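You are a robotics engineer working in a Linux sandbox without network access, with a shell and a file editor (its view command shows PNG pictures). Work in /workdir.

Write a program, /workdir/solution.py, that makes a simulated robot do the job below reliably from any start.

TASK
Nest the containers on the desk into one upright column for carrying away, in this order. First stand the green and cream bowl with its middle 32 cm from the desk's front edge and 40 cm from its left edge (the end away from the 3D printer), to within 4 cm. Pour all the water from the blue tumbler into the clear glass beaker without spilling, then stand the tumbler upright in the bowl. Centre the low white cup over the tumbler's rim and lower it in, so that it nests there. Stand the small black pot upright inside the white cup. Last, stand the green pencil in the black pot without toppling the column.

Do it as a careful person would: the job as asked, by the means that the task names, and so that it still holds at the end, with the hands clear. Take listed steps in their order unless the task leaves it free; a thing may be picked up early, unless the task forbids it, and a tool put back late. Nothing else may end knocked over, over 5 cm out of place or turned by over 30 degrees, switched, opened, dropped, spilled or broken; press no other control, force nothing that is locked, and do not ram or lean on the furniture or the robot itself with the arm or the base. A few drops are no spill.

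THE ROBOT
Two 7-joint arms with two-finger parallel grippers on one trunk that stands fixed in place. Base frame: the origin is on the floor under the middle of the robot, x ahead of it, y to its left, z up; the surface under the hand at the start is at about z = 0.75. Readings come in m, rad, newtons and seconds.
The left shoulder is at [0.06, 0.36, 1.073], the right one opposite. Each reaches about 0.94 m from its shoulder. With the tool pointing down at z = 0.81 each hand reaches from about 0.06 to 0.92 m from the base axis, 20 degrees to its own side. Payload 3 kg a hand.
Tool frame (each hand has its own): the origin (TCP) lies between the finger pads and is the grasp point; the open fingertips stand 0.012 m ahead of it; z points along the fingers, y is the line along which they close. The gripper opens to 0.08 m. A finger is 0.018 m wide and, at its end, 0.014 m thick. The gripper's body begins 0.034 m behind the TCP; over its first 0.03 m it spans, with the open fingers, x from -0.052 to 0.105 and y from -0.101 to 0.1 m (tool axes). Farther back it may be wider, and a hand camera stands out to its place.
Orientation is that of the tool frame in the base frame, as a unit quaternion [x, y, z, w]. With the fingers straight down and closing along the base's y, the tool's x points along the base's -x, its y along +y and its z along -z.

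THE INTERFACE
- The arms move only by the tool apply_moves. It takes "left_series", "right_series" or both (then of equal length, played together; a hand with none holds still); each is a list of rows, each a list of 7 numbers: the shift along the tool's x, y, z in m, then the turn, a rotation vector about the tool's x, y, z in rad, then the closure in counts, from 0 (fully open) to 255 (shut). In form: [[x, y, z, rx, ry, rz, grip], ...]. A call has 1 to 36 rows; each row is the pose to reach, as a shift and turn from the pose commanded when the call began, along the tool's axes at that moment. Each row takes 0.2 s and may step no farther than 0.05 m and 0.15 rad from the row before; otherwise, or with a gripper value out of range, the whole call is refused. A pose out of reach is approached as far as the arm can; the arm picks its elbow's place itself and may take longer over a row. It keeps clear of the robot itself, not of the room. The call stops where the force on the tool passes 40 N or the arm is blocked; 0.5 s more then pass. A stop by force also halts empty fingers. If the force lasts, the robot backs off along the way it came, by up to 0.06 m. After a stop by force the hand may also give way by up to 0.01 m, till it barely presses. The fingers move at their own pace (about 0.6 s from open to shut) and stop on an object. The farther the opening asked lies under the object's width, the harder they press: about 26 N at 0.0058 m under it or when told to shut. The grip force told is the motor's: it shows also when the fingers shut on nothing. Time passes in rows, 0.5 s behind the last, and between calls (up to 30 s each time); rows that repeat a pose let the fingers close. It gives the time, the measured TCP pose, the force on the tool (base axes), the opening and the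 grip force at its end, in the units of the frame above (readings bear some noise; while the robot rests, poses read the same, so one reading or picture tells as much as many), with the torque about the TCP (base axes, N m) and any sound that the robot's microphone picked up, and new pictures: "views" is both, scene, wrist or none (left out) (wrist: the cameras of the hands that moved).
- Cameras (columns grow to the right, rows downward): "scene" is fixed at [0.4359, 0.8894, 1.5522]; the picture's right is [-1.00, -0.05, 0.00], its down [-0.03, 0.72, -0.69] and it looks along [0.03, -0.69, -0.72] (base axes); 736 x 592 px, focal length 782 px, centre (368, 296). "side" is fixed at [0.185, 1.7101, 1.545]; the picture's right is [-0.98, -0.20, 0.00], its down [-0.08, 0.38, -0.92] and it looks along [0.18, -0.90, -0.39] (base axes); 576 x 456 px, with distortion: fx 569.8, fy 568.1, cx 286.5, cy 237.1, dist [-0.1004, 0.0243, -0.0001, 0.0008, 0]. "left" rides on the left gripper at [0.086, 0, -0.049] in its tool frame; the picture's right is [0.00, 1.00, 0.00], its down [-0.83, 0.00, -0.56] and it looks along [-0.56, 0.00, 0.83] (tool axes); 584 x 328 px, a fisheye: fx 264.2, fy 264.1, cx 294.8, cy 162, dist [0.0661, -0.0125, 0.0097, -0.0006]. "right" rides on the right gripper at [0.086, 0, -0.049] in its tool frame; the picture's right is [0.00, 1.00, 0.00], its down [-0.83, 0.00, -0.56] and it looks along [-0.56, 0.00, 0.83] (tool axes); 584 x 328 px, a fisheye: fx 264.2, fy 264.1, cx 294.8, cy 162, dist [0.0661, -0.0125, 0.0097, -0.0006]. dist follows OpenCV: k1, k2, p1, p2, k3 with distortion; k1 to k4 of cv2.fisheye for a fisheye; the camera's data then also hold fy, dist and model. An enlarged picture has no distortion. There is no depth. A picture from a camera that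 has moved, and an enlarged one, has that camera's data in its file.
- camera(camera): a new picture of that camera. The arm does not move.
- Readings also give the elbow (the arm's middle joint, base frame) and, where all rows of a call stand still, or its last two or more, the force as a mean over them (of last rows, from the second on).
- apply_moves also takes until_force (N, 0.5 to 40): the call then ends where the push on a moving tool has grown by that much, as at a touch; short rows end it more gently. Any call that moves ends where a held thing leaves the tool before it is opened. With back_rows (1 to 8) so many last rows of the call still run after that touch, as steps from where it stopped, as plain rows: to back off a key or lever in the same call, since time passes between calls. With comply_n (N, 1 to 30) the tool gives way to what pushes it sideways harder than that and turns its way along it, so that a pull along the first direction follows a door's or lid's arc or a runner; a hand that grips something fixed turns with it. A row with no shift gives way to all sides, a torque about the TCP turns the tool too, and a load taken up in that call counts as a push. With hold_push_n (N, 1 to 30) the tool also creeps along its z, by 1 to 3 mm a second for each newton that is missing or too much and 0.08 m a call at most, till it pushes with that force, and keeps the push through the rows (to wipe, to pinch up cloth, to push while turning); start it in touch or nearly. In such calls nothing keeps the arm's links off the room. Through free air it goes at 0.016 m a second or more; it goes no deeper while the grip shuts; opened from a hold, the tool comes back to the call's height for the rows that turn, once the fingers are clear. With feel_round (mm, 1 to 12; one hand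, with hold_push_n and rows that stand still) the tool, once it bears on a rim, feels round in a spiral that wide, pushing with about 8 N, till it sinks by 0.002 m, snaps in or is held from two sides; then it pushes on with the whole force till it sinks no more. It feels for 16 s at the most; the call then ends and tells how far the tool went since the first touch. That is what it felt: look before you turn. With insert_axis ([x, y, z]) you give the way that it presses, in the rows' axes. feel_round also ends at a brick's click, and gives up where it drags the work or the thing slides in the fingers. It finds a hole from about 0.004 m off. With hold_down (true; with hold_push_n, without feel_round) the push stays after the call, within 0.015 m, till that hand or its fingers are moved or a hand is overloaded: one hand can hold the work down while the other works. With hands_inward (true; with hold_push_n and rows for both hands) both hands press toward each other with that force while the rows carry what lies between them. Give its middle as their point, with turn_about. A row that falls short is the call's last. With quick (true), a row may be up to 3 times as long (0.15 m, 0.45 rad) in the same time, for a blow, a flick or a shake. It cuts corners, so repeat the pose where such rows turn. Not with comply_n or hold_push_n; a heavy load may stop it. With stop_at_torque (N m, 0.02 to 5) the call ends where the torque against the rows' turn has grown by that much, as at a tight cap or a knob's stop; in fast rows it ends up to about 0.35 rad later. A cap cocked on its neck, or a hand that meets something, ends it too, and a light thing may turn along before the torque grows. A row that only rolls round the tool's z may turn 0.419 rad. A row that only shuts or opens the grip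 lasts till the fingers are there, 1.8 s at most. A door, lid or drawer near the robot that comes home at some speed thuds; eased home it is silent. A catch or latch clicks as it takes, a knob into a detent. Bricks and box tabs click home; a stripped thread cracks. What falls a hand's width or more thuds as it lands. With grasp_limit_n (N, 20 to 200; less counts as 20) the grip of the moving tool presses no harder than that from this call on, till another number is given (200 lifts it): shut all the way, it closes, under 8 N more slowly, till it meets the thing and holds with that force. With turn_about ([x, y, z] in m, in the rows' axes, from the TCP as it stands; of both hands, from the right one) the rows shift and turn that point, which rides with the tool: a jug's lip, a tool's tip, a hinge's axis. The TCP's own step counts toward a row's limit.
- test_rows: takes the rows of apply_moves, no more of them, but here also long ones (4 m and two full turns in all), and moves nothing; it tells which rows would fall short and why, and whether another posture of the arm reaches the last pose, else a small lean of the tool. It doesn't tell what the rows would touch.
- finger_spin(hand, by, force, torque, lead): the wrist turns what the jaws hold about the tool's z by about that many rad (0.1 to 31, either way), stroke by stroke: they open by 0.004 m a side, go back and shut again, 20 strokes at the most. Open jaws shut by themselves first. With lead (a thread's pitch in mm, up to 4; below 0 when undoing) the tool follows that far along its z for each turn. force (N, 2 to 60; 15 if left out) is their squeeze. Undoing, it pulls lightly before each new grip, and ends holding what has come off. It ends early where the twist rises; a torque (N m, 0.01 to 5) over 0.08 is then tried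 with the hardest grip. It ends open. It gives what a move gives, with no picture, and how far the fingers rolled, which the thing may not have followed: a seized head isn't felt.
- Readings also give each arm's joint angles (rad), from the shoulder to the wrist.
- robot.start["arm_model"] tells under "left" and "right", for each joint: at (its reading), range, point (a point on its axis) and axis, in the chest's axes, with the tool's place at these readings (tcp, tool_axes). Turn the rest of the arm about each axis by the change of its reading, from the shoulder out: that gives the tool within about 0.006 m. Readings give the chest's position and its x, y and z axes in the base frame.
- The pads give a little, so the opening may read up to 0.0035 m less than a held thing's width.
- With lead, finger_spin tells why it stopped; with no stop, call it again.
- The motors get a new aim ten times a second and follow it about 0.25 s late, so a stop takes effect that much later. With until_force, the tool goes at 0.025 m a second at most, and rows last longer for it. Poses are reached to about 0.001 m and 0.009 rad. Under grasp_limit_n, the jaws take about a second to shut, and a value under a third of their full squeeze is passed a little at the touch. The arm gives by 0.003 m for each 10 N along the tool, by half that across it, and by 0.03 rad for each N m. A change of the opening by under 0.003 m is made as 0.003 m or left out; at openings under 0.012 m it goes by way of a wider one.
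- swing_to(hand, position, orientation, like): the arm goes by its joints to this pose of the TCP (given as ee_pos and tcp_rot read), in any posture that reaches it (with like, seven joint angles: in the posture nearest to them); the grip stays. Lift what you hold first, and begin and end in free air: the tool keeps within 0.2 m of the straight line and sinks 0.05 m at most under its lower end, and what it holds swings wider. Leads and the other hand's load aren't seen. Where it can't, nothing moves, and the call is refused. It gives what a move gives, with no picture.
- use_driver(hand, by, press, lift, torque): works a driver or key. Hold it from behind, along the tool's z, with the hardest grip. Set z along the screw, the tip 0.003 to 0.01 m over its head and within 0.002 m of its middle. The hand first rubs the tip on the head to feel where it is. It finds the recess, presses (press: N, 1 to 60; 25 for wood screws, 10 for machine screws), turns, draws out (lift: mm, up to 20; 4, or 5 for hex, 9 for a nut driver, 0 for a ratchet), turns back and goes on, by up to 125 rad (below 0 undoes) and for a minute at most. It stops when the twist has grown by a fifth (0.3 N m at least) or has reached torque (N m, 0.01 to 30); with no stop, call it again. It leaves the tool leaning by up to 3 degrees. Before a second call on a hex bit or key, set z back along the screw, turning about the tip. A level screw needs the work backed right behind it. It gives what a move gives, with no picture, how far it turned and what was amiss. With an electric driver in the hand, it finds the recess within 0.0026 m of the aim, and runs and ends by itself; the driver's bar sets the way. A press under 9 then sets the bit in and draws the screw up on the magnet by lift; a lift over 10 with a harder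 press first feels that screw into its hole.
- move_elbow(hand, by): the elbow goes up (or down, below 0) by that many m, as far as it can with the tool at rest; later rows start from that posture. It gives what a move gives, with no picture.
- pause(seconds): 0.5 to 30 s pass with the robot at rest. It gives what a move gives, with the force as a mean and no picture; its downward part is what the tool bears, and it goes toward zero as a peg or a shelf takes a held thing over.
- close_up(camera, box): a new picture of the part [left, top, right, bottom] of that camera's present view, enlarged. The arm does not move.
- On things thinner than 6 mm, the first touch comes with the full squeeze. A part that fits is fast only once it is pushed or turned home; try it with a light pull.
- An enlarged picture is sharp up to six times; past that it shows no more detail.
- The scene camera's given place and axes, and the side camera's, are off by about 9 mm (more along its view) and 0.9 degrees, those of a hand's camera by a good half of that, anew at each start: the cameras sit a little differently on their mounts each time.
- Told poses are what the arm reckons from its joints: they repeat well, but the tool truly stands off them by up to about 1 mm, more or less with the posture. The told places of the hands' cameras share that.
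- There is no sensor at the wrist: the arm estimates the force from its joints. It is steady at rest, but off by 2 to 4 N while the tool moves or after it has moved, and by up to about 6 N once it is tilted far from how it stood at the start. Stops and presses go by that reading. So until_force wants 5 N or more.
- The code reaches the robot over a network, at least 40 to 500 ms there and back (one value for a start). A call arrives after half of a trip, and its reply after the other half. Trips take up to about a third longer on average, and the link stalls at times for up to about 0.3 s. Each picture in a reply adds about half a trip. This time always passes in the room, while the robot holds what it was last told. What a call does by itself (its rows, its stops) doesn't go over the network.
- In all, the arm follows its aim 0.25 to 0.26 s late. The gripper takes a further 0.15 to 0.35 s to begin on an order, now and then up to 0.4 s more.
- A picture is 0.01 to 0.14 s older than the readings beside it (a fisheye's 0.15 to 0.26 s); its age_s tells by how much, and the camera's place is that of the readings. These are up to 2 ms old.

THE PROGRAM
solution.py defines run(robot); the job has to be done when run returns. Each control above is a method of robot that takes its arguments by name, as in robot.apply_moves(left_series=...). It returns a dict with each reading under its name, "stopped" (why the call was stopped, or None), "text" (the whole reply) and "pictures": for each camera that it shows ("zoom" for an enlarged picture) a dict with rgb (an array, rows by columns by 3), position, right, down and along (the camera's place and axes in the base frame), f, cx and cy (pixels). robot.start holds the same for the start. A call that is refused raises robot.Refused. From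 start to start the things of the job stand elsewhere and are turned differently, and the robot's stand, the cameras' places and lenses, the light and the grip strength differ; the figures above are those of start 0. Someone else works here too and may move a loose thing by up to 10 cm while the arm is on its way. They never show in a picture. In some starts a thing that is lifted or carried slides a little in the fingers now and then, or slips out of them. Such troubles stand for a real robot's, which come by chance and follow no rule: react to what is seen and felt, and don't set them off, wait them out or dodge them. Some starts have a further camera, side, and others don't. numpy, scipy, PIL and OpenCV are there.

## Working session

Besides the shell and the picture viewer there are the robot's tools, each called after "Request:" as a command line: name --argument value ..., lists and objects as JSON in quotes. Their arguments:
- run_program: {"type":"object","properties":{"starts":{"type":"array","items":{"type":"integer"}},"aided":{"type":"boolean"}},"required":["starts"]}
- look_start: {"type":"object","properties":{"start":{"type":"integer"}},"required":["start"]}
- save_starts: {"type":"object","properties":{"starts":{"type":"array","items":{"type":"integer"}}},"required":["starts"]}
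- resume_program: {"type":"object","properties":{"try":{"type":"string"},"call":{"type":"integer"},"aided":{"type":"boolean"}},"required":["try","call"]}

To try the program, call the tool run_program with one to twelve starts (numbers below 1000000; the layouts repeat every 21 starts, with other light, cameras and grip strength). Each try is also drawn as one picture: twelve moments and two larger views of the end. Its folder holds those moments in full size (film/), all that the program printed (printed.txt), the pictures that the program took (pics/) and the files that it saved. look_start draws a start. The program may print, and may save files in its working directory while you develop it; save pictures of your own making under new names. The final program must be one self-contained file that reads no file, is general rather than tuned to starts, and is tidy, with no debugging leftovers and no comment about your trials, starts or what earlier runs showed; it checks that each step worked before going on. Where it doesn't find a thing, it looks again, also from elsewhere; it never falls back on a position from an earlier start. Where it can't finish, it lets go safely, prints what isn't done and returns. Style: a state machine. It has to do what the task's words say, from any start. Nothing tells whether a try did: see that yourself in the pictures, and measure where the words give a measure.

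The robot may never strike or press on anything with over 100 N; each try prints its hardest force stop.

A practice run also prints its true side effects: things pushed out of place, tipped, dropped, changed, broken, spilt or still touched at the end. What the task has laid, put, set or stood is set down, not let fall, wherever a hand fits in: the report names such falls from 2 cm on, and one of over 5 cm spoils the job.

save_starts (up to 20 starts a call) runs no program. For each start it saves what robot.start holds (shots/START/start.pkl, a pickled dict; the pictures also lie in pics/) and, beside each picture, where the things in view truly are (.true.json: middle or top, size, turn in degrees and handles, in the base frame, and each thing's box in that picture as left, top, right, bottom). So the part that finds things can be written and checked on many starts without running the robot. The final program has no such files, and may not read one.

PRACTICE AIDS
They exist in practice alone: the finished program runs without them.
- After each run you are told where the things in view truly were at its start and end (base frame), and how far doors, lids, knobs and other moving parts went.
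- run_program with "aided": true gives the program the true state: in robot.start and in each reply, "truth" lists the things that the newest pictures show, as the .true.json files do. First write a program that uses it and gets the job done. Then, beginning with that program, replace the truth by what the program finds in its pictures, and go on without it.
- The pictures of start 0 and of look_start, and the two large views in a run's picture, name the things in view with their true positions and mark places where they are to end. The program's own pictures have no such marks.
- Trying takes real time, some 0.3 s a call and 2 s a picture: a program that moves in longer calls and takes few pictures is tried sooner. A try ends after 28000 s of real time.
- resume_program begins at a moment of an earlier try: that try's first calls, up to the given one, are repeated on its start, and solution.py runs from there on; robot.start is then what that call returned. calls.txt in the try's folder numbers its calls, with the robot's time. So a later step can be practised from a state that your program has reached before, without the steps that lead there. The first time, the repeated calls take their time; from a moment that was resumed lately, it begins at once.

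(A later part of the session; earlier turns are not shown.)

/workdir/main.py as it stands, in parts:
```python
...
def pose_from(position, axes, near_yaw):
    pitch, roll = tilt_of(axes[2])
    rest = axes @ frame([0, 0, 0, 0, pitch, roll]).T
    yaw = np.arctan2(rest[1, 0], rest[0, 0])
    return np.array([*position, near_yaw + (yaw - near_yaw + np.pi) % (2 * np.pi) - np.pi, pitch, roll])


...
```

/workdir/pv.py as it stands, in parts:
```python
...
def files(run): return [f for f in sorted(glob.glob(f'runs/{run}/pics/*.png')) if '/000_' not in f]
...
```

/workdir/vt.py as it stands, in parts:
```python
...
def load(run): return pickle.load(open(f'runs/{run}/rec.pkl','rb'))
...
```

```bash
cd /workdir && cat src/b_eyes.py; cat t46.py; cat drop.py; cat shim.py
```

```text
# --------------------------------------------------------------------------------------------
# Seeing

LENS_LIMIT = 1.08
OUTLINE_ERROR = 0.0007
MOUNT_ERROR = np.array([0.004, 0.004, 0.006, 0.006, 0.006, 0.006])
STANDING = np.diag([0.004, 0.004, 0, 0, 0, 0])
LYING = np.diag([0.003, 0.003, 0, 0, 0, 0.08])
PERCHED = np.diag([0.004, 0.004, 0.004, 0.08, 0.08, 0.08])
FLOATING = np.diag([0.002, 0.002, 0.003, 0, 0, 0])
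LEANING = np.diag([0.004, 0.004, 0.001, 0.06, 0.06, 0.06])
DESK_CHAMFER = 0.003
MOVED_RADIUS = 0.14
FALLEN_RADIUS = 0.25
DOUBTFUL, LIKELY, CLEAR, CERTAIN = 0.3, 0.48, 0.66, 0.86
FALLEN_EVIDENCE = 0.8
MOUTH_DARKNESS = 5.5
UNPAINTED = 0.01
BESIDE_POT = 0.02

# Where a fallen thing can be propped up by the bowl: ranges of its radius, height and outward tilt.
AGAINST_BOWL = ((0.09, 0.12), (0.028, 0.04), (-75, 76))
ON_BOWL = ((0.04, 0.076), (0.06, 0.105), (-30, 91))

# How a container shows in the column: the radii and heights of a patch on it, and a tone in which
# the given share of that patch exceeds the bowl's inside by the given amount.
SIGNS = {
    TUMBLER: ([0.034], [0.06, 0.07, 0.08, 0.09], BLUE, 0.15, 1.3),
    CUP: ([0.018, 0.022, 0.026, 0.03], [0.045], NOT_BLUE, 0.75, -2.3),
    POT: ([0.003, 0.006, 0.009, 0.012], [0.056], BLACK, 0.5, 4.0),
}
PENCIL_OVER_POT = replace(PENCIL, tone=GREEN, seen=(0.068, 0.116))

# One finger of the shut gripper: its two parts, and the seam between its dark pad and its light body.
FINGER_PARTS = np.array([[(x, y, z) for x in (-0.0115, 0.0115) for y, z in section] for section in (
    [(0, 0.013), (0.016, 0.013), (-0.001, -0.012), (0.021, -0.012)],
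    [(0.002, -0.012), (0.021, -0.012), (0.008, -0.045), (0.04, -0.045)])])
PAD_SEAM = np.array([(0.0097, 0.0086, 0.011), (0.0097, 0.0086, -0.004), (-0.0097, 0.0084, -0.004)])


def outline(thing, eye, count):
    """Points of a thing's outline as seen from the eye, the outward direction at each, and which
    of them show.  The thing may stand for many: its foot and axis can be arrays."""
    shape = thing.shape
    foot, axis = thing.foot[..., None, :], thing.axis[..., None, :]
    eye_height = dot(eye - foot, axis)
    radial = eye - foot - eye_height[..., None] * axis
    near = unit(radial)
    side = np.cross(axis, near)
    graze = shape.radius_at(eye_height) / np.linalg.norm(radial, axis=-1)

    low, high = shape.seen
    flank_part = (high - low) / (high - low + 3 * shape.rim_radius + 0.02)
    ring = np.linspace(-np.pi, np.pi, 2 * round(count * (1 - flank_part) / 2), endpoint=False) + 0 * graze
    flank = np.linspace(low, high, int(count * flank_part / 2) + 2)[1:-1]
    flank_angle = np.arccos(np.clip(graze, -1, 1)) + 0 * flank
    wall_shows = np.cos(ring) > graze
    parts = [(ring, low, shape.radius_at(low), wall_shows != (eye_height < low)),
             (ring, high, shape.radius_at(high), wall_shows != (eye_height > high))]
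    if shape.mouth:
        parts.append((ring, high, shape.mouth, eye_height > high + 0.01))
    parts += [(sign * flank_angle, flank, shape.radius_at(flank), np.abs(graze) < 1) for sign in (-1, 1)]
    angle, height, radius, shows = (np.concatenate(column, -1)[..., None]
                                    for column in zip(*[np.broadcast_arrays(*part) for part in parts]))

    out = np.cos(angle) * near + np.sin(angle) * side
    points = foot + height * axis + radius * out
    tangent = np.where((height > low) & (height < high), axis, np.cross(axis, out))
    normal = unit(np.cross(points - eye, tangent))
    return points, normal * np.sign(dot(normal, out))[..., None], shows[..., 0]


class View:
    """One picture of a hand camera.  `mount` is how far that camera sits off its told place and
    axes, as a shift and a turn; the array is shared, so that calibration corrects all views."""

    def __init__(self, picture, mount, pose, opening, held):
        self.mount, self.pose, self.opening = mount, pose, opening
        self.held = [held.in_base(pose)] if held else []
        self.told_place = np.array(picture["position"])
        self.told_axes = np.array([picture["right"], picture["down"], picture["along"]]).T
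        self.centre = np.array([picture["cx"], picture["cy"]])
        self.focal = np.array([picture["f"], picture["fy"]])
        self.distortion = [*picture["dist"][::-1], 1]
        self.logs = np.log(cv2.GaussianBlur(picture["rgb"].astype(np.float32), (0, 0), 0.8) + 8)

    @property
    def place(self):
        return self.told_place + self.told_axes @ self.mount[:3]

    def project(self, points, limit=LENS_LIMIT):
        axes = self.told_axes @ Rotation.from_rotvec(self.mount[3:]).as_matrix()
        local = (points - self.place) @ axes
        off_axis = np.sqrt(local[..., :1] ** 2 + local[..., 1:2] ** 2) + 1e-12
        angle = np.arctan2(off_axis, local[..., 2:])
        bent = np.where(angle < limit, angle * np.polyval(self.distortion, angle * angle), 9.0)
        return self.centre + self.focal * local[..., :2] * (bent / off_axis)

    def on_fingers(self, points):
        """Points given on one shut finger, as they lie on each of the two fingers."""
        opened = points + [0, self.opening / 2, 0]
        return [self.pose[:3] + opened * [1, side, 1] @ frame(self.pose).T for side in (1, -1)]

    def seams(self):
        """Points along the seams of the finger pads, and the directions away from the pads."""
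        points, normals = [], []
        for side, corners in zip((1, -1), self.on_fingers(PAD_SEAM)):
            for start, end in zip(corners, corners[1:]):
                points.append(np.linspace(start, end, 12)[2:-2])
                normals.append(unit(np.cross(side * (end - start), points[-1] - self.place)))
        return np.concatenate(points), np.concatenate(normals)

    def without(self, things=()):
        """A copy of the view in which the fingers and the given things are left out of all judgement."""
        cover = np.zeros(self.logs.shape[:2], np.uint8)
        for points in [*np.concatenate(self.on_fingers(FINGER_PARTS)), *[thing.spheres(24)[:, :3] for thing in things]]:
            pixels = self.project(points, limit=1.6)
            pixels = pixels[np.linalg.norm(pixels - self.centre, axis=1) < 1000]
            if len(pixels) > 2:
                cv2.fillConvexPoly(cover, cv2.convexHull(pixels.astype(np.int32)), 1)
        view = copy(self)
        view.logs = np.where(cv2.dilate(cover, np.ones((7, 7), np.uint8))[..., None], np.float32("nan"), self.logs)
        return view

    def sample(self, tone, pixels):
        """The tone at the pixels; not a number where the picture doesn't tell."""
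        flat = np.append(pixels, [0, 0]).astype(np.float32).reshape(-1, 2)
        rows = np.resize(flat, (len(flat) // 4096 + 1, min(len(flat), 4096), 2))
        image = cv2.transform(self.logs, np.float32([tone]))
        values = cv2.remap(image, rows, None, cv2.INTER_LINEAR, borderValue=np.nan)
        return values.ravel()[:len(flat) - 1].reshape(pixels.shape[:-1])

    def edges(self, tone, points, normals, tolerance, steps):
        """How far the tone drops at `steps` offsets to either side of the points, within the tolerance.
        Also gives one such step in pixels, and the pixels to a metre."""
        pixels = self.project(points)
        outward = (self.project(points + 1e-4 * normals) - pixels) / 1e-4
        scale = np.linalg.norm(outward, axis=-1)
        stride = np.maximum(tolerance * scale / (steps + 0.5), 1)
        offsets = np.arange(-steps - 1, steps + 2)[:, None] * (stride[..., None] * unit(outward))[..., None, :]
        rise = np.diff(self.sample(tone, pixels[..., None, :] + offsets))
        drop = -rise[..., 1:] - rise[..., :-1]
        return np.abs(drop) if tone is LIGHTER_OR_DARKER else drop, stride, scale

    def support(self, thing, tolerance, count):
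        """Which part of the outline has an edge near it, and which part can be judged at all."""
        points, normals, shows = outline(thing, self.place, count)
        drop = np.full(shows.shape, np.nan)
        drop[shows] = self.edges(thing.tone, points[shows], normals[shows], tolerance, 1)[0].max(-1)
        return np.stack([np.nansum(np.clip(1.3 * drop - 0.3, 0, 1), -1), np.isfinite(drop).sum(-1)]) / shows.sum(-1)

    def misfit(self, tone, points, normals, tolerance):
        """For each point, the offset in pixels of the likeliest edge near it, the weight and the
        coarseness of that finding, and the pixels by which a shift of the point closes the offset."""
        drop, stride, scale = self.edges(tone, points, normals, tolerance, 4)
        before, at, after = drop[:, :-2], drop[:, 1:-1], drop[:, 2:]
        steps = np.arange(-3, 4)
        offsets = steps + (before - after) / np.minimum(2 * (before + after - 2 * at), -1e-6)
        peaks = np.where((at >= before) & (at >= after) & (at > 0.3), at, 0)
        pick = np.arange(len(points)), np.argmax(np.sqrt(peaks) * np.exp(-steps ** 2 / 18), 1)
        weights = np.minimum(peaks[pick], 1) ** 2 / (1 + (scale * OUTLINE_ERROR) ** 2)
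        return np.where(weights > 0, offsets[pick] * stride, 0), weights, stride, scale[:, None] * normals


def fit(views, things, freedom, tolerances, mounts=()):
    """Move the things, and the given camera mounts, so that the outlines lie on the pictures' edges.
    The rows of `freedom` are shifts and turns of a thing that are about as large as may be expected.
    Each thing has a seventh unknown: the pixels by which blur makes it look wider."""
    things = list(things)
    bare = [view.without() for view in views]
    state = np.concatenate([np.zeros(7 * len(things)), *[mount / MOUNT_ERROR for mount in mounts]])

    def equations(view, tone, points, normals, tolerance, index=None):
        offsets, weights, strides, pixels = view.misfit(tone, points, normals, tolerance)
        slopes = np.zeros((len(points), len(state)))
        if index is not None:
            by_twist = np.hstack([pixels, np.cross(points - things[index].middle, pixels)])
            slopes[:, 7 * index:7 * index + 7] = np.column_stack([by_twist @ freedom.T, np.ones(len(points))])
            offsets = offsets - state[7 * index + 6]
        for number, mount in enumerate(mounts):
            if mount is view.mount:
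                by_twist = np.hstack([pixels @ view.told_axes, np.cross(points - view.place, pixels) @ view.told_axes])
                slopes[:, 7 * len(things) + 6 * number:][:, :6] = -by_twist * MOUNT_ERROR
        return slopes, offsets, weights, strides

    for tolerance in tolerances:
        blocks = [equations(view, BLACK, *view.seams(), tolerance) for view in views if mounts and tolerance < 0.008]
        for view in bare:
            for index, thing in enumerate(things):
                points, normals, shows = outline(thing, view.place, 80)
                blocks.append(equations(view, thing.tone, points[shows], normals[shows], tolerance, index))
        slopes, offsets, weights, strides = (np.concatenate(parts) for parts in zip(*blocks))
        change = np.zeros(len(state))
        for width in (3.0, 1.5, 1.0, 1.0):
            trust = weights / (strides ** 2 + ((offsets - slopes @ change) / width) ** 2)
            change = np.linalg.solve(slopes.T * trust @ slopes + np.eye(len(state)), slopes.T * trust @ offsets - state)
        state += change
        for index, thing in enumerate(things):
            twist = change[7 * index:7 * index + 6] @ freedom
            things[index] = thing.moved(twist[:3], Rotation.from_rotvec(twist[3:]).as_matrix(), thing.middle)
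        for mount, scaled in zip(mounts, state[7 * len(things):].reshape(-1, 6)):
            mount[:] = scaled * MOUNT_ERROR
    return things
import pickle,json,glob,numpy as np,main as M,shim
class R: pass
for n in range(21):
    r=R(); r.start=pickle.load(open(f'shots/{n}/start.pkl','rb')); job=M.Job(r); room=job.room
    T={}
    for f in glob.glob(f'shots/{n}/**/*.true.json',recursive=True):
        d=json.load(open(f))
        for t in (d if isinstance(d,list) else d.get('things',d.get('truth'))): T[t['name']+('_top' if 'top' in t else '')]=t
    top=np.array(T['black desk top_top']['top']); room.corner=top+[-.3,.38,0]
    g=top+[.02,-.02,0]
    room.things={M.BOWL:M.Thing(M.BOWL,g,M.UP),M.BEAKER:shim.true_thing(M,'lab beaker',T['lab beaker']),
      M.BOTTLE:M.Thing(M.BOTTLE,top+[-.072,-.31,0],M.UP)}
    room.stacked=[M.BOWL]
    for s in M.CONTAINERS: room.things[s]=M.Thing(s,room.seat(s),M.UP); room.stacked.append(s)
    ax=-M.heading(np.radians(-108)); pen=M.Thing(M.PENCIL,top+[-.073,-.244,.0036]-ax*.0635,ax); room.things[M.PENCIL]=pen
    o=[]
    for arm in job.arms:
        poses,costs=job.planner.grip_costs(arm,pen); best={}
        for p,c in zip(poses,costs):
            if np.isfinite(c):
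                h=M.as_held(pen,p); c+=(job.planner.standing_costs(arm,h,room.seat(M.PENCIL))+M.TURN_COST*abs(M.YAWS-p[3])).min()+.1*abs(p[3])
                k=round(np.degrees(p[4])); best[k]=min(best.get(k,99),c)
        o.append(arm.side[0]+' '+' '.join(f'{k}:{c:.1f}' for k,c in sorted(best.items()) if c<9))
    print(n,top[:2],' | '.join(o))
"""practice hook: let things fall near the bowl and record pictures"""
import os,numpy as np,dataclasses,shim
def start_no(): return int(os.getcwd().split('start')[-1])
def true_pose(M,rec,name,top):
    t=rec.truth[name]; c=np.array(t['centre']); sh=getattr(M,shim.NAMES[name])
    ax=M.unit(c-np.array(rec.truth[top]['top'])) if top in rec.truth else M.UP
    return M.Thing(sh,c-ax*sh.height/2,ax)
def sabotage(M,job,plan):
    """plan: shape -> radius from the bowl's middle at which the fingers let go (once)"""
    for arm in job.arms:
        def wrap(arm=arm,rows=arm.rows,go=arm.go):
            def new_rows(poses):
                out=rows(poses)
                if arm.held and arm.held.shape in plan and M.BOWL in job.room.things and np.ptp(poses[:,:2],axis=0).max()>0.02:
                    mid=poses[:,:3]+M.frame(poses)@arm.held.middle
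                    d=np.linalg.norm((mid-job.room.things[M.BOWL].foot)[:,:2],axis=1)
                    hit=np.flatnonzero(d<plan[arm.held.shape])
                    if len(hit):
                        c=int(255*np.clip(1-(arm.width+0.008)/0.08,0,1))
                        for r in out[max(hit[0],1):]: r[6]=c
                        print('      DROP',arm.held.shape.name,'r',d[hit[0]].round(3),'foot z',(mid[hit[0],2]-arm.held.shape.height/2-.75).round(3))
                        del plan[arm.held.shape]; arm.dropped=True
                return out
            def new_go(*a,**k):
                go(*a,**k)
                if getattr(arm,'dropped',False):
                    arm.dropped=False; arm.set_opening(0); raise M.Setback('let fall')
            arm.rows=new_rows; arm.go=new_go
        wrap()
R=[0.13,0.115,0.10,0.09,0.08,0.065]
def collect(M,job,rec):
    n=start_no(); plan={M.CUP:R[n%6],M.POT:R[(n+3)%6]}; sabotage(M,job,plan)
    def run():
        st=job.survey()
        while st!=M.State.POUR: st={M.State.PLACE_BOWL:job.place_bowl,M.State.MAKE_ROOM:job.make_room}[st]()
        job.pour(); job.stack(M.TUMBLER)
        for sh,name,top in((M.CUP,'desiccant cup','silica cup_top'),(M.POT,'printed pot','tool stand_top')):
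            try: job.stack(sh); print('not dropped')
            except M.Setback as e: print('setback',e)
            job.recover(); k=len(rec.rec)
            for arm in job.arms:
                job.clear_for(arm); job.rise(arm); arm.aim_opening(0.08)
                for pose in M.SURVEY_POSES if arm.side=='left' else M.SURVEY_POSES*[1,-1,1,-1,1,1]+[0,M.SURVEY_MIRROR,0,0,0,0]:
                    arm.go(pose,M.FREE); job.eyes.look(arm)
            t=true_pose(M,rec,name,top); b=np.array(rec.truth['bowl']['centre']); tu=rec.truth['water tumbler']
            print('LANDED',sh.name,'pics',k,'middle',t.middle,'axis',t.axis.round(2),'tilt',rec.truth[name]['tilt'],'r',np.linalg.norm((t.middle-b)[:2]).round(3),'| tumbler off',((np.array(tu['centre'])-b)[:2]*1000).round(),'tilt',tu['tilt'])
            job.room.things[dataclasses.replace(sh,name='fallen '+sh.name)]=t
            for yaw,side in((0,0.09),(0,-0.09),(-1.2,0),(1.2,0)):
                try:
                    p=np.array([*(t.middle[:2]-(0.03*M.heading(yaw)+side*M.heading(yaw+np.pi/2))[:2]),0.90,yaw,0,0])
                    job.travel(arm,[p],M.FREE); job.eyes.look(arm)
                except M.Setback as e: print('no look',e)
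            for r in rec.rec[k:]: r['fallen']=r.get('fallen',{})|{sh.name:(t.foot,t.axis)}
            if sh is M.CUP:
                job.room.note(M.Thing(M.CUP,job.room.seat(M.CUP),M.UP)); job.room.stacked.append(M.CUP)
    job.run=run
PLANS={}
def recover(M,job,rec):
    n=start_no(); k=n%6
    plan=[{M.POT:0.088},{M.POT:0.082},{M.CUP:0.085},{M.POT:0.066},{M.CUP:0.062},{M.POT:0.092}][k]
    sabotage(M,job,dict(plan))
def tilt(M,job,rec):
    n=start_no(); top,wait=[(104,15),(118,0),(132,0)][(n-21)//21]
    M.POUR_TILTS=np.radians(np.append(np.linspace(0,104,19),np.linspace(104,top,5)[1:] if top>104 else []))
    call=job.link.call
    def c(name,**k):
        if name=='pause' and k['seconds']==2.5: k['seconds']+=wait
        return call(name,**k)
    job.link.call=c
    def run():
        st=job.survey()
        while st!=M.State.POUR: st={M.State.PLACE_BOWL:job.place_bowl,M.State.MAKE_ROOM:job.make_room}[st]()
        job.pour(); job.stack(M.TUMBLER)
    job.run=run
def slid(M,job,rec):
    """practice: the tumbler ends up ~19 mm lower in the fingers after the k-th grip check"""
    n=start_no()
    if n<220: return
    st={'k':0,'done':False}; when=[1,2,1,3][n%4]
    chk=job.check_grip
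    def g(arm):
        if arm.held.shape is M.TUMBLER and not st['done']:
            st['k']+=1
            foot=arm.held.in_base(arm.pose).foot
            if st['k']>=when and foot[2]<0.775 and job.room.within_desk(foot,0.03) and st['k']>1 or (when==1 and st['k']==1):
                st['done']=True; p=arm.pose; w=arm.width
                arm.glide(M.raised(p,0.75-foot[2]-0.001),M.CREEP,until_force=7); low=arm.pose
                arm.set_opening(w+0.007); arm.go(M.raised(low,[0.018,0.012,0.015,0.018][n%4]),M.CREEP); arm.set_opening(0); arm.go(p,M.CREEP)
                print('      HOOK slid at check',st['k'])
        return chk(arm)
    job.check_grip=g
def pencil(M,job,rec):
    """practice: start%1000 in 300-399: the fingers ease for a moment on the way, so that the pencil swings;
    400-499: the first aim is 23 mm off the pot"""
    n=start_no(); st={'done':False}
    if 300<=n%1000<400:
        for arm in job.arms:
            def wrap(arm=arm,go=arm.go):
                def new_go(way,*a,**k):
                    way=np.atleast_2d(way)
                    if arm.held and arm.held.shape is M.PENCIL and len(way)>20 and not st['done']:
                        st['done']=True
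                        # push the far end of the pencil against the desk to turn it the way it would swing, then lift
                        p=arm.pose; s=np.sign(p[4]); ang=np.radians([5,9,13][n%3]); print('      SWING',np.degrees(ang))
                        t=arm.as_taken.pose
                        q=t.copy(); q[4]+=s*ang*0
                        go(M.raised(t,0.0),M.CREEP)
                        arm.set_opening(0.02)
                        q=t.copy(); q[4]+=s*ang
                        q[:3]+=0.005*(M.frame(t)[:,2]-M.frame(q)[:,2]); q[2]=max(q[2],0.7507+M.tip_depth(q[4]))
                        go(q,M.CREEP); arm.set_opening(0)
                        go(M.raised(q,0.05),M.CREEP); go(M.raised(t,0.05),M.CREEP)
                        way=way.copy(); way[:,2]=np.maximum(way[:,2],t[2]+0.05)
                    go(way,*a,**k)
                arm.go=new_go
            wrap()
    if 400<=n%1000<500:
        put=job.put
        def new_put(arm,foot,over=()):
            if arm.held.shape is M.PENCIL and not st['done']:
                st['done']=True; off=0.0235*M.heading(n*1.3); print('      MISAIM',off)
                left=put(arm,lambda: foot()+off,over); return left.moved(-off)
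            return put(arm,foot,over)
        job.put=new_put
"""dev shim: records calls, logs truth, optionally replaces Eyes by the truth"""
import sys,pickle,time,shutil,numpy as np
from scipy.spatial.transform import Rotation as Rot
np.set_printoptions(precision=4,suppress=True,linewidth=200)
NAMES={'bowl':'BOWL','water tumbler':'TUMBLER','lab beaker':'BEAKER','desiccant cup':'CUP','printed pot':'POT','pencil':'PENCIL','spray bottle':'BOTTLE'}
class Rec:
    def __init__(s,robot):
        s.r=robot; s.start=robot.start; s.Refused=robot.Refused; s.truth={}; s.rec=[]; s.L=dict(robot.start); s.n=0; s.job=None; s.note(robot.start); s.seen=dict(s.truth); s.tag=''
    def note(s,r):
        for t in r.get('truth') or []:
            s.truth[t['name']+('_top' if 'top' in t else '')]=t
    def __getattr__(s,name):
        f=getattr(s.r,name)
        def g(**k):
            r=f(**k); s.n+=1; s.note(r); s.L.update({a:b for a,b in r.items() if a not in('pictures','truth')})
            fr=sys._getframe(1); st=[]
            while fr and len(st)<12:
                if 'main' in fr.f_code.co_filename: st.append(fr.f_code.co_name)
                fr=fr.f_back
            st=[x for x in st if x not in('call','play','glide','go','run','<lambda>')]
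            J=s.job
            for c,p in (r.get('pictures') or {}).items():
                s.rec.append(dict(n=s.n,cam=k.get('camera'),kind=c,pic=p,L={a:b for a,b in s.L.items() if a not in('arm_model','text','pictures','truth')},truth={a:b for a,b in s.truth.items() if a in NAMES or a=='black desk top_top'},stack=st,
                    held={a.side:(a.held.shape.name,a.held.foot,a.held.axis) for a in J.arms if a.held} if J else {},stacked=[x.name for x in J.room.stacked] if J else []))
            if name in('apply_moves','pause'):
                h='left' if 'left_series' in k else 'right'
                if name=='pause' and J: h=next((a.side for a in J.arms if a.held),'left')
                msg=f"    #{s.n} t={s.L['clock']} {'<'.join(st[:3])} {h[0]} n={len(k.get(h+'_series',[]))} p={np.round(s.L[h+'_ee_pos'],3).tolist()} w={s.L[h+'_width']}"
                if J:
                    a=J.arms[h=='right']; msg+=f" ypr={np.degrees(a.pose[3:]).round().tolist()} q={np.round(s.L[h+'_joint angles'],1).tolist()}"
                    if a.held:
                        nm=[n for n,v in NAMES.items() if v.lower()==a.held.shape.name][0]
                        if nm in s.truth:
                            t=s.truth[nm]; R=Rot.from_quat(s.L[h+'_tcp_rot']).as_matrix()
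                            msg+=f" heldErr={((R.T@(np.array(t['centre'])-s.L[h+'_ee_pos'])-a.held.middle)*1000).round().tolist()} tilt={t['tilt']}"
                print(msg)
                for l in r['text'].split('\n'):
                    if any(w in l for w in('stopped','reach','sound','heard','short','thud','clear of')): print('      !!',l[:170])
                for n in NAMES:
                    if n in s.truth:
                        c=np.array(s.truth[n]['centre']); held=J and any(a.held and a.held.shape.name==NAMES[n].lower() for a in J.arms)
                        if n in s.seen and not held and np.linalg.norm(c-s.seen[n]['centre'])>0.0025: print('      ** MOVED',n,s.seen[n]['centre'],'->',c.tolist(),'tilt',s.truth[n].get('tilt'))
                        s.seen[n]=s.truth[n]
            return r
        return g
def true_thing(M,name,t):
    sh=getattr(M,NAMES[name]); c=np.array(t['centre'])
    if name=='pencil' and c[2]<0.76: ax=-M.heading(np.radians(t['yaw']))
    elif name=='spray bottle': return M.Thing(sh,np.array([c[0],c[1],0.75]),M.UP)
    else: ax=M.UP
    return M.Thing(sh,c-ax*sh.height/2,ax)
def report(M,rec,job,tag):
    o=[]
    for n,v in NAMES.items():
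        sh=getattr(M,v); t=job.room.things.get(sh)
        if t is None: o.append(sh.name[:3]+' -')
        elif n in rec.truth: o.append(f"{sh.name[:3]} {((t.middle-true_thing(M,n,rec.truth[n]).middle)*1000).round().astype(int).tolist()}".replace(', ',','))
        else: o.append(f"{sh.name[:3]}@{t.middle.round(3).tolist()}".replace(', ',','))
    print('      eyes',tag,' '.join(o))
def spy(M,rec,job):
    def wrap(obj,name,after):
        f=getattr(obj,name)
        def g(*a,**k):
            r=f(*a,**k); after(r,*a); return r
        setattr(obj,name,g)
    E=job.eyes
    def sv(r,v):
        report(M,rec,job,'survey')
        print('      corner',job.room.corner, (job.room.corner-np.array(rec.truth['black desk top_top']['top'])-[-.3,.38,0]).round(4) if 'black desk top_top' in rec.truth else '', 'stacked',[s.name for s in job.room.stacked])
    def rf(r,v,focus=None):
        x=''
        if focus and focus in job.room.things:
            sc=E.screened([v],focus,focus in job.room.stacked); t=job.room.things[focus]; x=f"{focus.name} m={M.merit(sc,t):.2f} iv={M.in_view(sc,t):.2f}"
        report(M,rec,job,'pic%d '%(len(rec.rec)-1)+x+' |')
    wrap(E,'survey',sv); wrap(E,'refresh',rf)
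    wrap(M,'as_slid',lambda r,v: print('      slide',round(r.distance_to(v.held[0])*1000,1)))
    wrap(M,'as_swung',lambda r,v,t: print('      swung',round(r.distance_to(v.held[0])*1000,1),M.paint_end(t).round(1),M.paint_end(v).round(1)))
    def sp(r,v):
        t=job.room.things.get(M.PENCIL); x=''
        if t is not None:
            d=job.room.things[M.POT].top-t.foot; x=f"m={M.merit(E.screened(v,M.PENCIL,True),M.replace(t,shape=M.PENCIL_OVER_POT)):.2f} off={np.linalg.norm(d-d[2]/t.axis[2]*t.axis)*1000:.1f} lean={np.degrees(np.arccos(t.axis[2])):.0f} true tilt={rec.truth['pencil']['tilt']}"
        report(M,rec,job,f'standing pencil in={M.PENCIL in job.room.stacked} {x} |')
    wrap(E,'seek_standing_pencil',sp)
    wrap(E,'seek_in_column',lambda r,v,s,k=None: print('      in column?',s.name,r))
def run(robot,hook=None):
    out=sys.stdout; sys.stdout=open('log.txt','w',buffering=1)
    shutil.copy('/workdir/main.py','main_used.py'); sys.path.insert(0,'/workdir'); import main as M
    rec=Rec(robot)
    t=time.time(); c=time.process_time()
    try:
        job=M.Job(rec); rec.job=job
        spy(M,rec,job)
        if hook: hook(M,job,rec)
        job.run()
        print('stacked',len(job.room.stacked),file=out)
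    except Exception:
        import traceback; traceback.print_exc(file=sys.stdout); print('EXC',file=out)
    finally:
        print('real',round(time.time()-t),'cpu',round(time.process_time()-c))
        pickle.dump(rec.rec,open('rec.pkl','wb'))
```

```bash
cd /workdir && ls; ls tries | tail -8; ls tries/$(ls tries | tail -1) | head -20; cat pv.py
```

```text
__pycache__
build.sh
cache_pen.py
dbg1.py
dbg2.py
dbg3.py
dbg4.py
dbg5.py
dev.py
drop.py
e1.py
e2.py
e3.py
ed.py
fall.py
fitik.py
lg.sh
main.py
mont.py
o.png
ov.py
ov2.py
ovl.py
pen.pkl
pics
pv.py
ref.pkl
ref0.pkl
runs
sheet.py
shim.py
shots
sim.py
simall.sh
slides.pkl
sm.py
solution.py
solution_024.py
src
src_024
src_old1
src_old2
src_old3
src_old4
start0
t1.py
t10.py
t11.py
t12.py
t13.py
t14.py
t15.py
t16.py
t17.py
t18.py
t19.py
t2.py
t20.py
t21.py
t22.py
t23.py
t24.py
t25.py
t26.py
t27.py
t28.py
t29.py
t3.py
t30.py
t31.py
t32.py
t33.py
t34.py
t35.py
t36.py
t37.py
t38.py
t39.py
t4.py
t40.py
t41.py
t42.py
t43.py
t44.py
t45.pkl
t45.py
t46.py
t5.py
t6.py
t7.py
t8.py
t9.py
tab.py
tab2.py
tidy3.py
tri.py
tum.pkl
v
v3019.png
vt.py
wrap1.py
wrap2.py
"""views from the pics folder of an unaided run"""
import json,glob,numpy as np,main as M,vt
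from PIL import Image
_r=vt.load('026_start3019'); REL={}
for r in _r:
    if r['cam'] not in REL:
        p=vt.pose(r); F=M.frame(p); P=r['pic']
        REL[r['cam']]=(F.T@(np.array(P['position'])-p[:3]),F.T@np.array([P['right'],P['down'],P['along']]).T)
def files(run): return [f for f in sorted(glob.glob(f'runs/{run}/pics/*.png')) if '/000_' not in f]
def view(f,mounts,opening=0.08,held=None):
    P=json.load(open(f[:-4]+'.json')); P['rgb']=np.array(Image.open(f).convert('RGB')); cam=f[:-4].split('_')[-1]
    t,A=REL[cam]; F=np.array([P['right'],P['down'],P['along']]).T@A.T
    pose=M.pose_from(np.array(P['position'])-F@t,F,0.)
    v=M.View(P,mounts[cam],pose,opening,held); v.rgb=P['rgb']; return v
def setup(run):
    room=M.Room(); E=M.Eyes(None,room); fs=files(run); E.survey([view(f,E.mounts) for f in fs[:8]]); return fs,room,Els: cannot access 'tries': No such file or directory
ls: cannot access 'tries': No such file or directory
ls: cannot access 'tries/': No such file or directory
```

```bash
cd /workdir && ls runs | tail -50 | tr '\n' ' '; echo; ls runs/$(ls runs | tail -1); cat > t47.py <<'E'
import pv,glob,numpy as np,main as M,json,os
for d in sorted(glob.glob('runs/02[2-7]_*')):
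    run=os.path.basename(d); fs=pv.files(run)
    if not fs: continue
    out=[]
    for f in fs[-7:]:
        P=json.load(open(f[:-4]+'.json')); cam=f[:-4].split('_')[-1]
        t,A=pv.REL[cam]; F=np.array([P['right'],P['down'],P['along']]).T@A.T
        p=M.pose_from(np.array(P['position'])-F@t,F,0.)
        if p[2]<0.765: out=[cam,round(np.degrees(p[4]))]
    print(run,out,end=' | ')
E
python t47.py
```

```text
022_start49 023_start1010 023_start1011 023_start1012 023_start1013 023_start1014 023_start1015 023_start1016 023_start1017 023_start1018 023_start1023 023_start1025 023_start1028 024_start3003 024_start3004 024_start3005 024_start3006 024_start3007 024_start3008 024_start3009 024_start3010 024_start3011 024_start3012 024_start3013 024_start3014 025_start3015 025_start3016 025_start3017 025_start3018 025_start3019 025_start3020 025_start3021 025_start3022 025_start3023 025_start41007 025_start520013 025_start900123 026_start3019 027_start302 027_start305 027_start310 027_start311 027_start312 027_start315 027_start400 027_start402 027_start404 027_start406 027_start411 027_start415 
calls.txt
film
film.png
log.txt
main_used.py
pics
printed.txt
rec.pkl
solution.py
022_start15 [] | 022_start220 [] | 022_start221 [] | 022_start222 ['left', 15] | 022_start33 [] | 022_start49 [] | 023_start1010 ['left', 15] | 023_start1011 ['left', 15] | 023_start1012 [] | 023_start1013 ['left', 15] | 023_start1014 [] | 023_start1015 [] | 023_start1016 [] | 023_start1017 [] | 023_start1018 ['left', 15] | 023_start1023 ['left', 15] | 023_start1025 [] | 023_start1028 [] | 024_start3003 [] | 024_start3004 [] | 024_start3005 [] | 024_start3006 ['left', 15] | 024_start3007 [] | 024_start3008 ['left', 15] | 024_start3009 [] | 024_start3010 [] | 024_start3011 ['left', 15] | 024_start3012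 [] | 024_start3013 [] | 024_start3014 [] | 025_start3015 ['left', 15] | 025_start3016 ['left', 15] | 025_start3017 [] | 025_start3018 ['left', 15] | 025_start3019 [] | 025_start3020 ['left', 15] | 025_start3021 [] | 025_start3022 [] | 025_start3023 [] | 025_start41007 [] | 025_start520013 ['left', 15] | 025_start900123 [] | 026_start3019 [] | 027_start302 [] | 027_start305 [] | 027_start310 [] | 027_start311 [] | 027_start312 [] | 027_start315 [] | 027_start400 [] | 027_start402 [] | 027_start404 [] | 027_start406 [] | 027_start411 [] | 027_start415 [] | 
```

```bash
cd /workdir && printf "import sys\nsys.path.insert(0,'/workdir')\nimport shim,drop\ndef run(robot):\n    shim.run(robot,drop.pencil)\n" > solution.py
```

```text
(no output)
```

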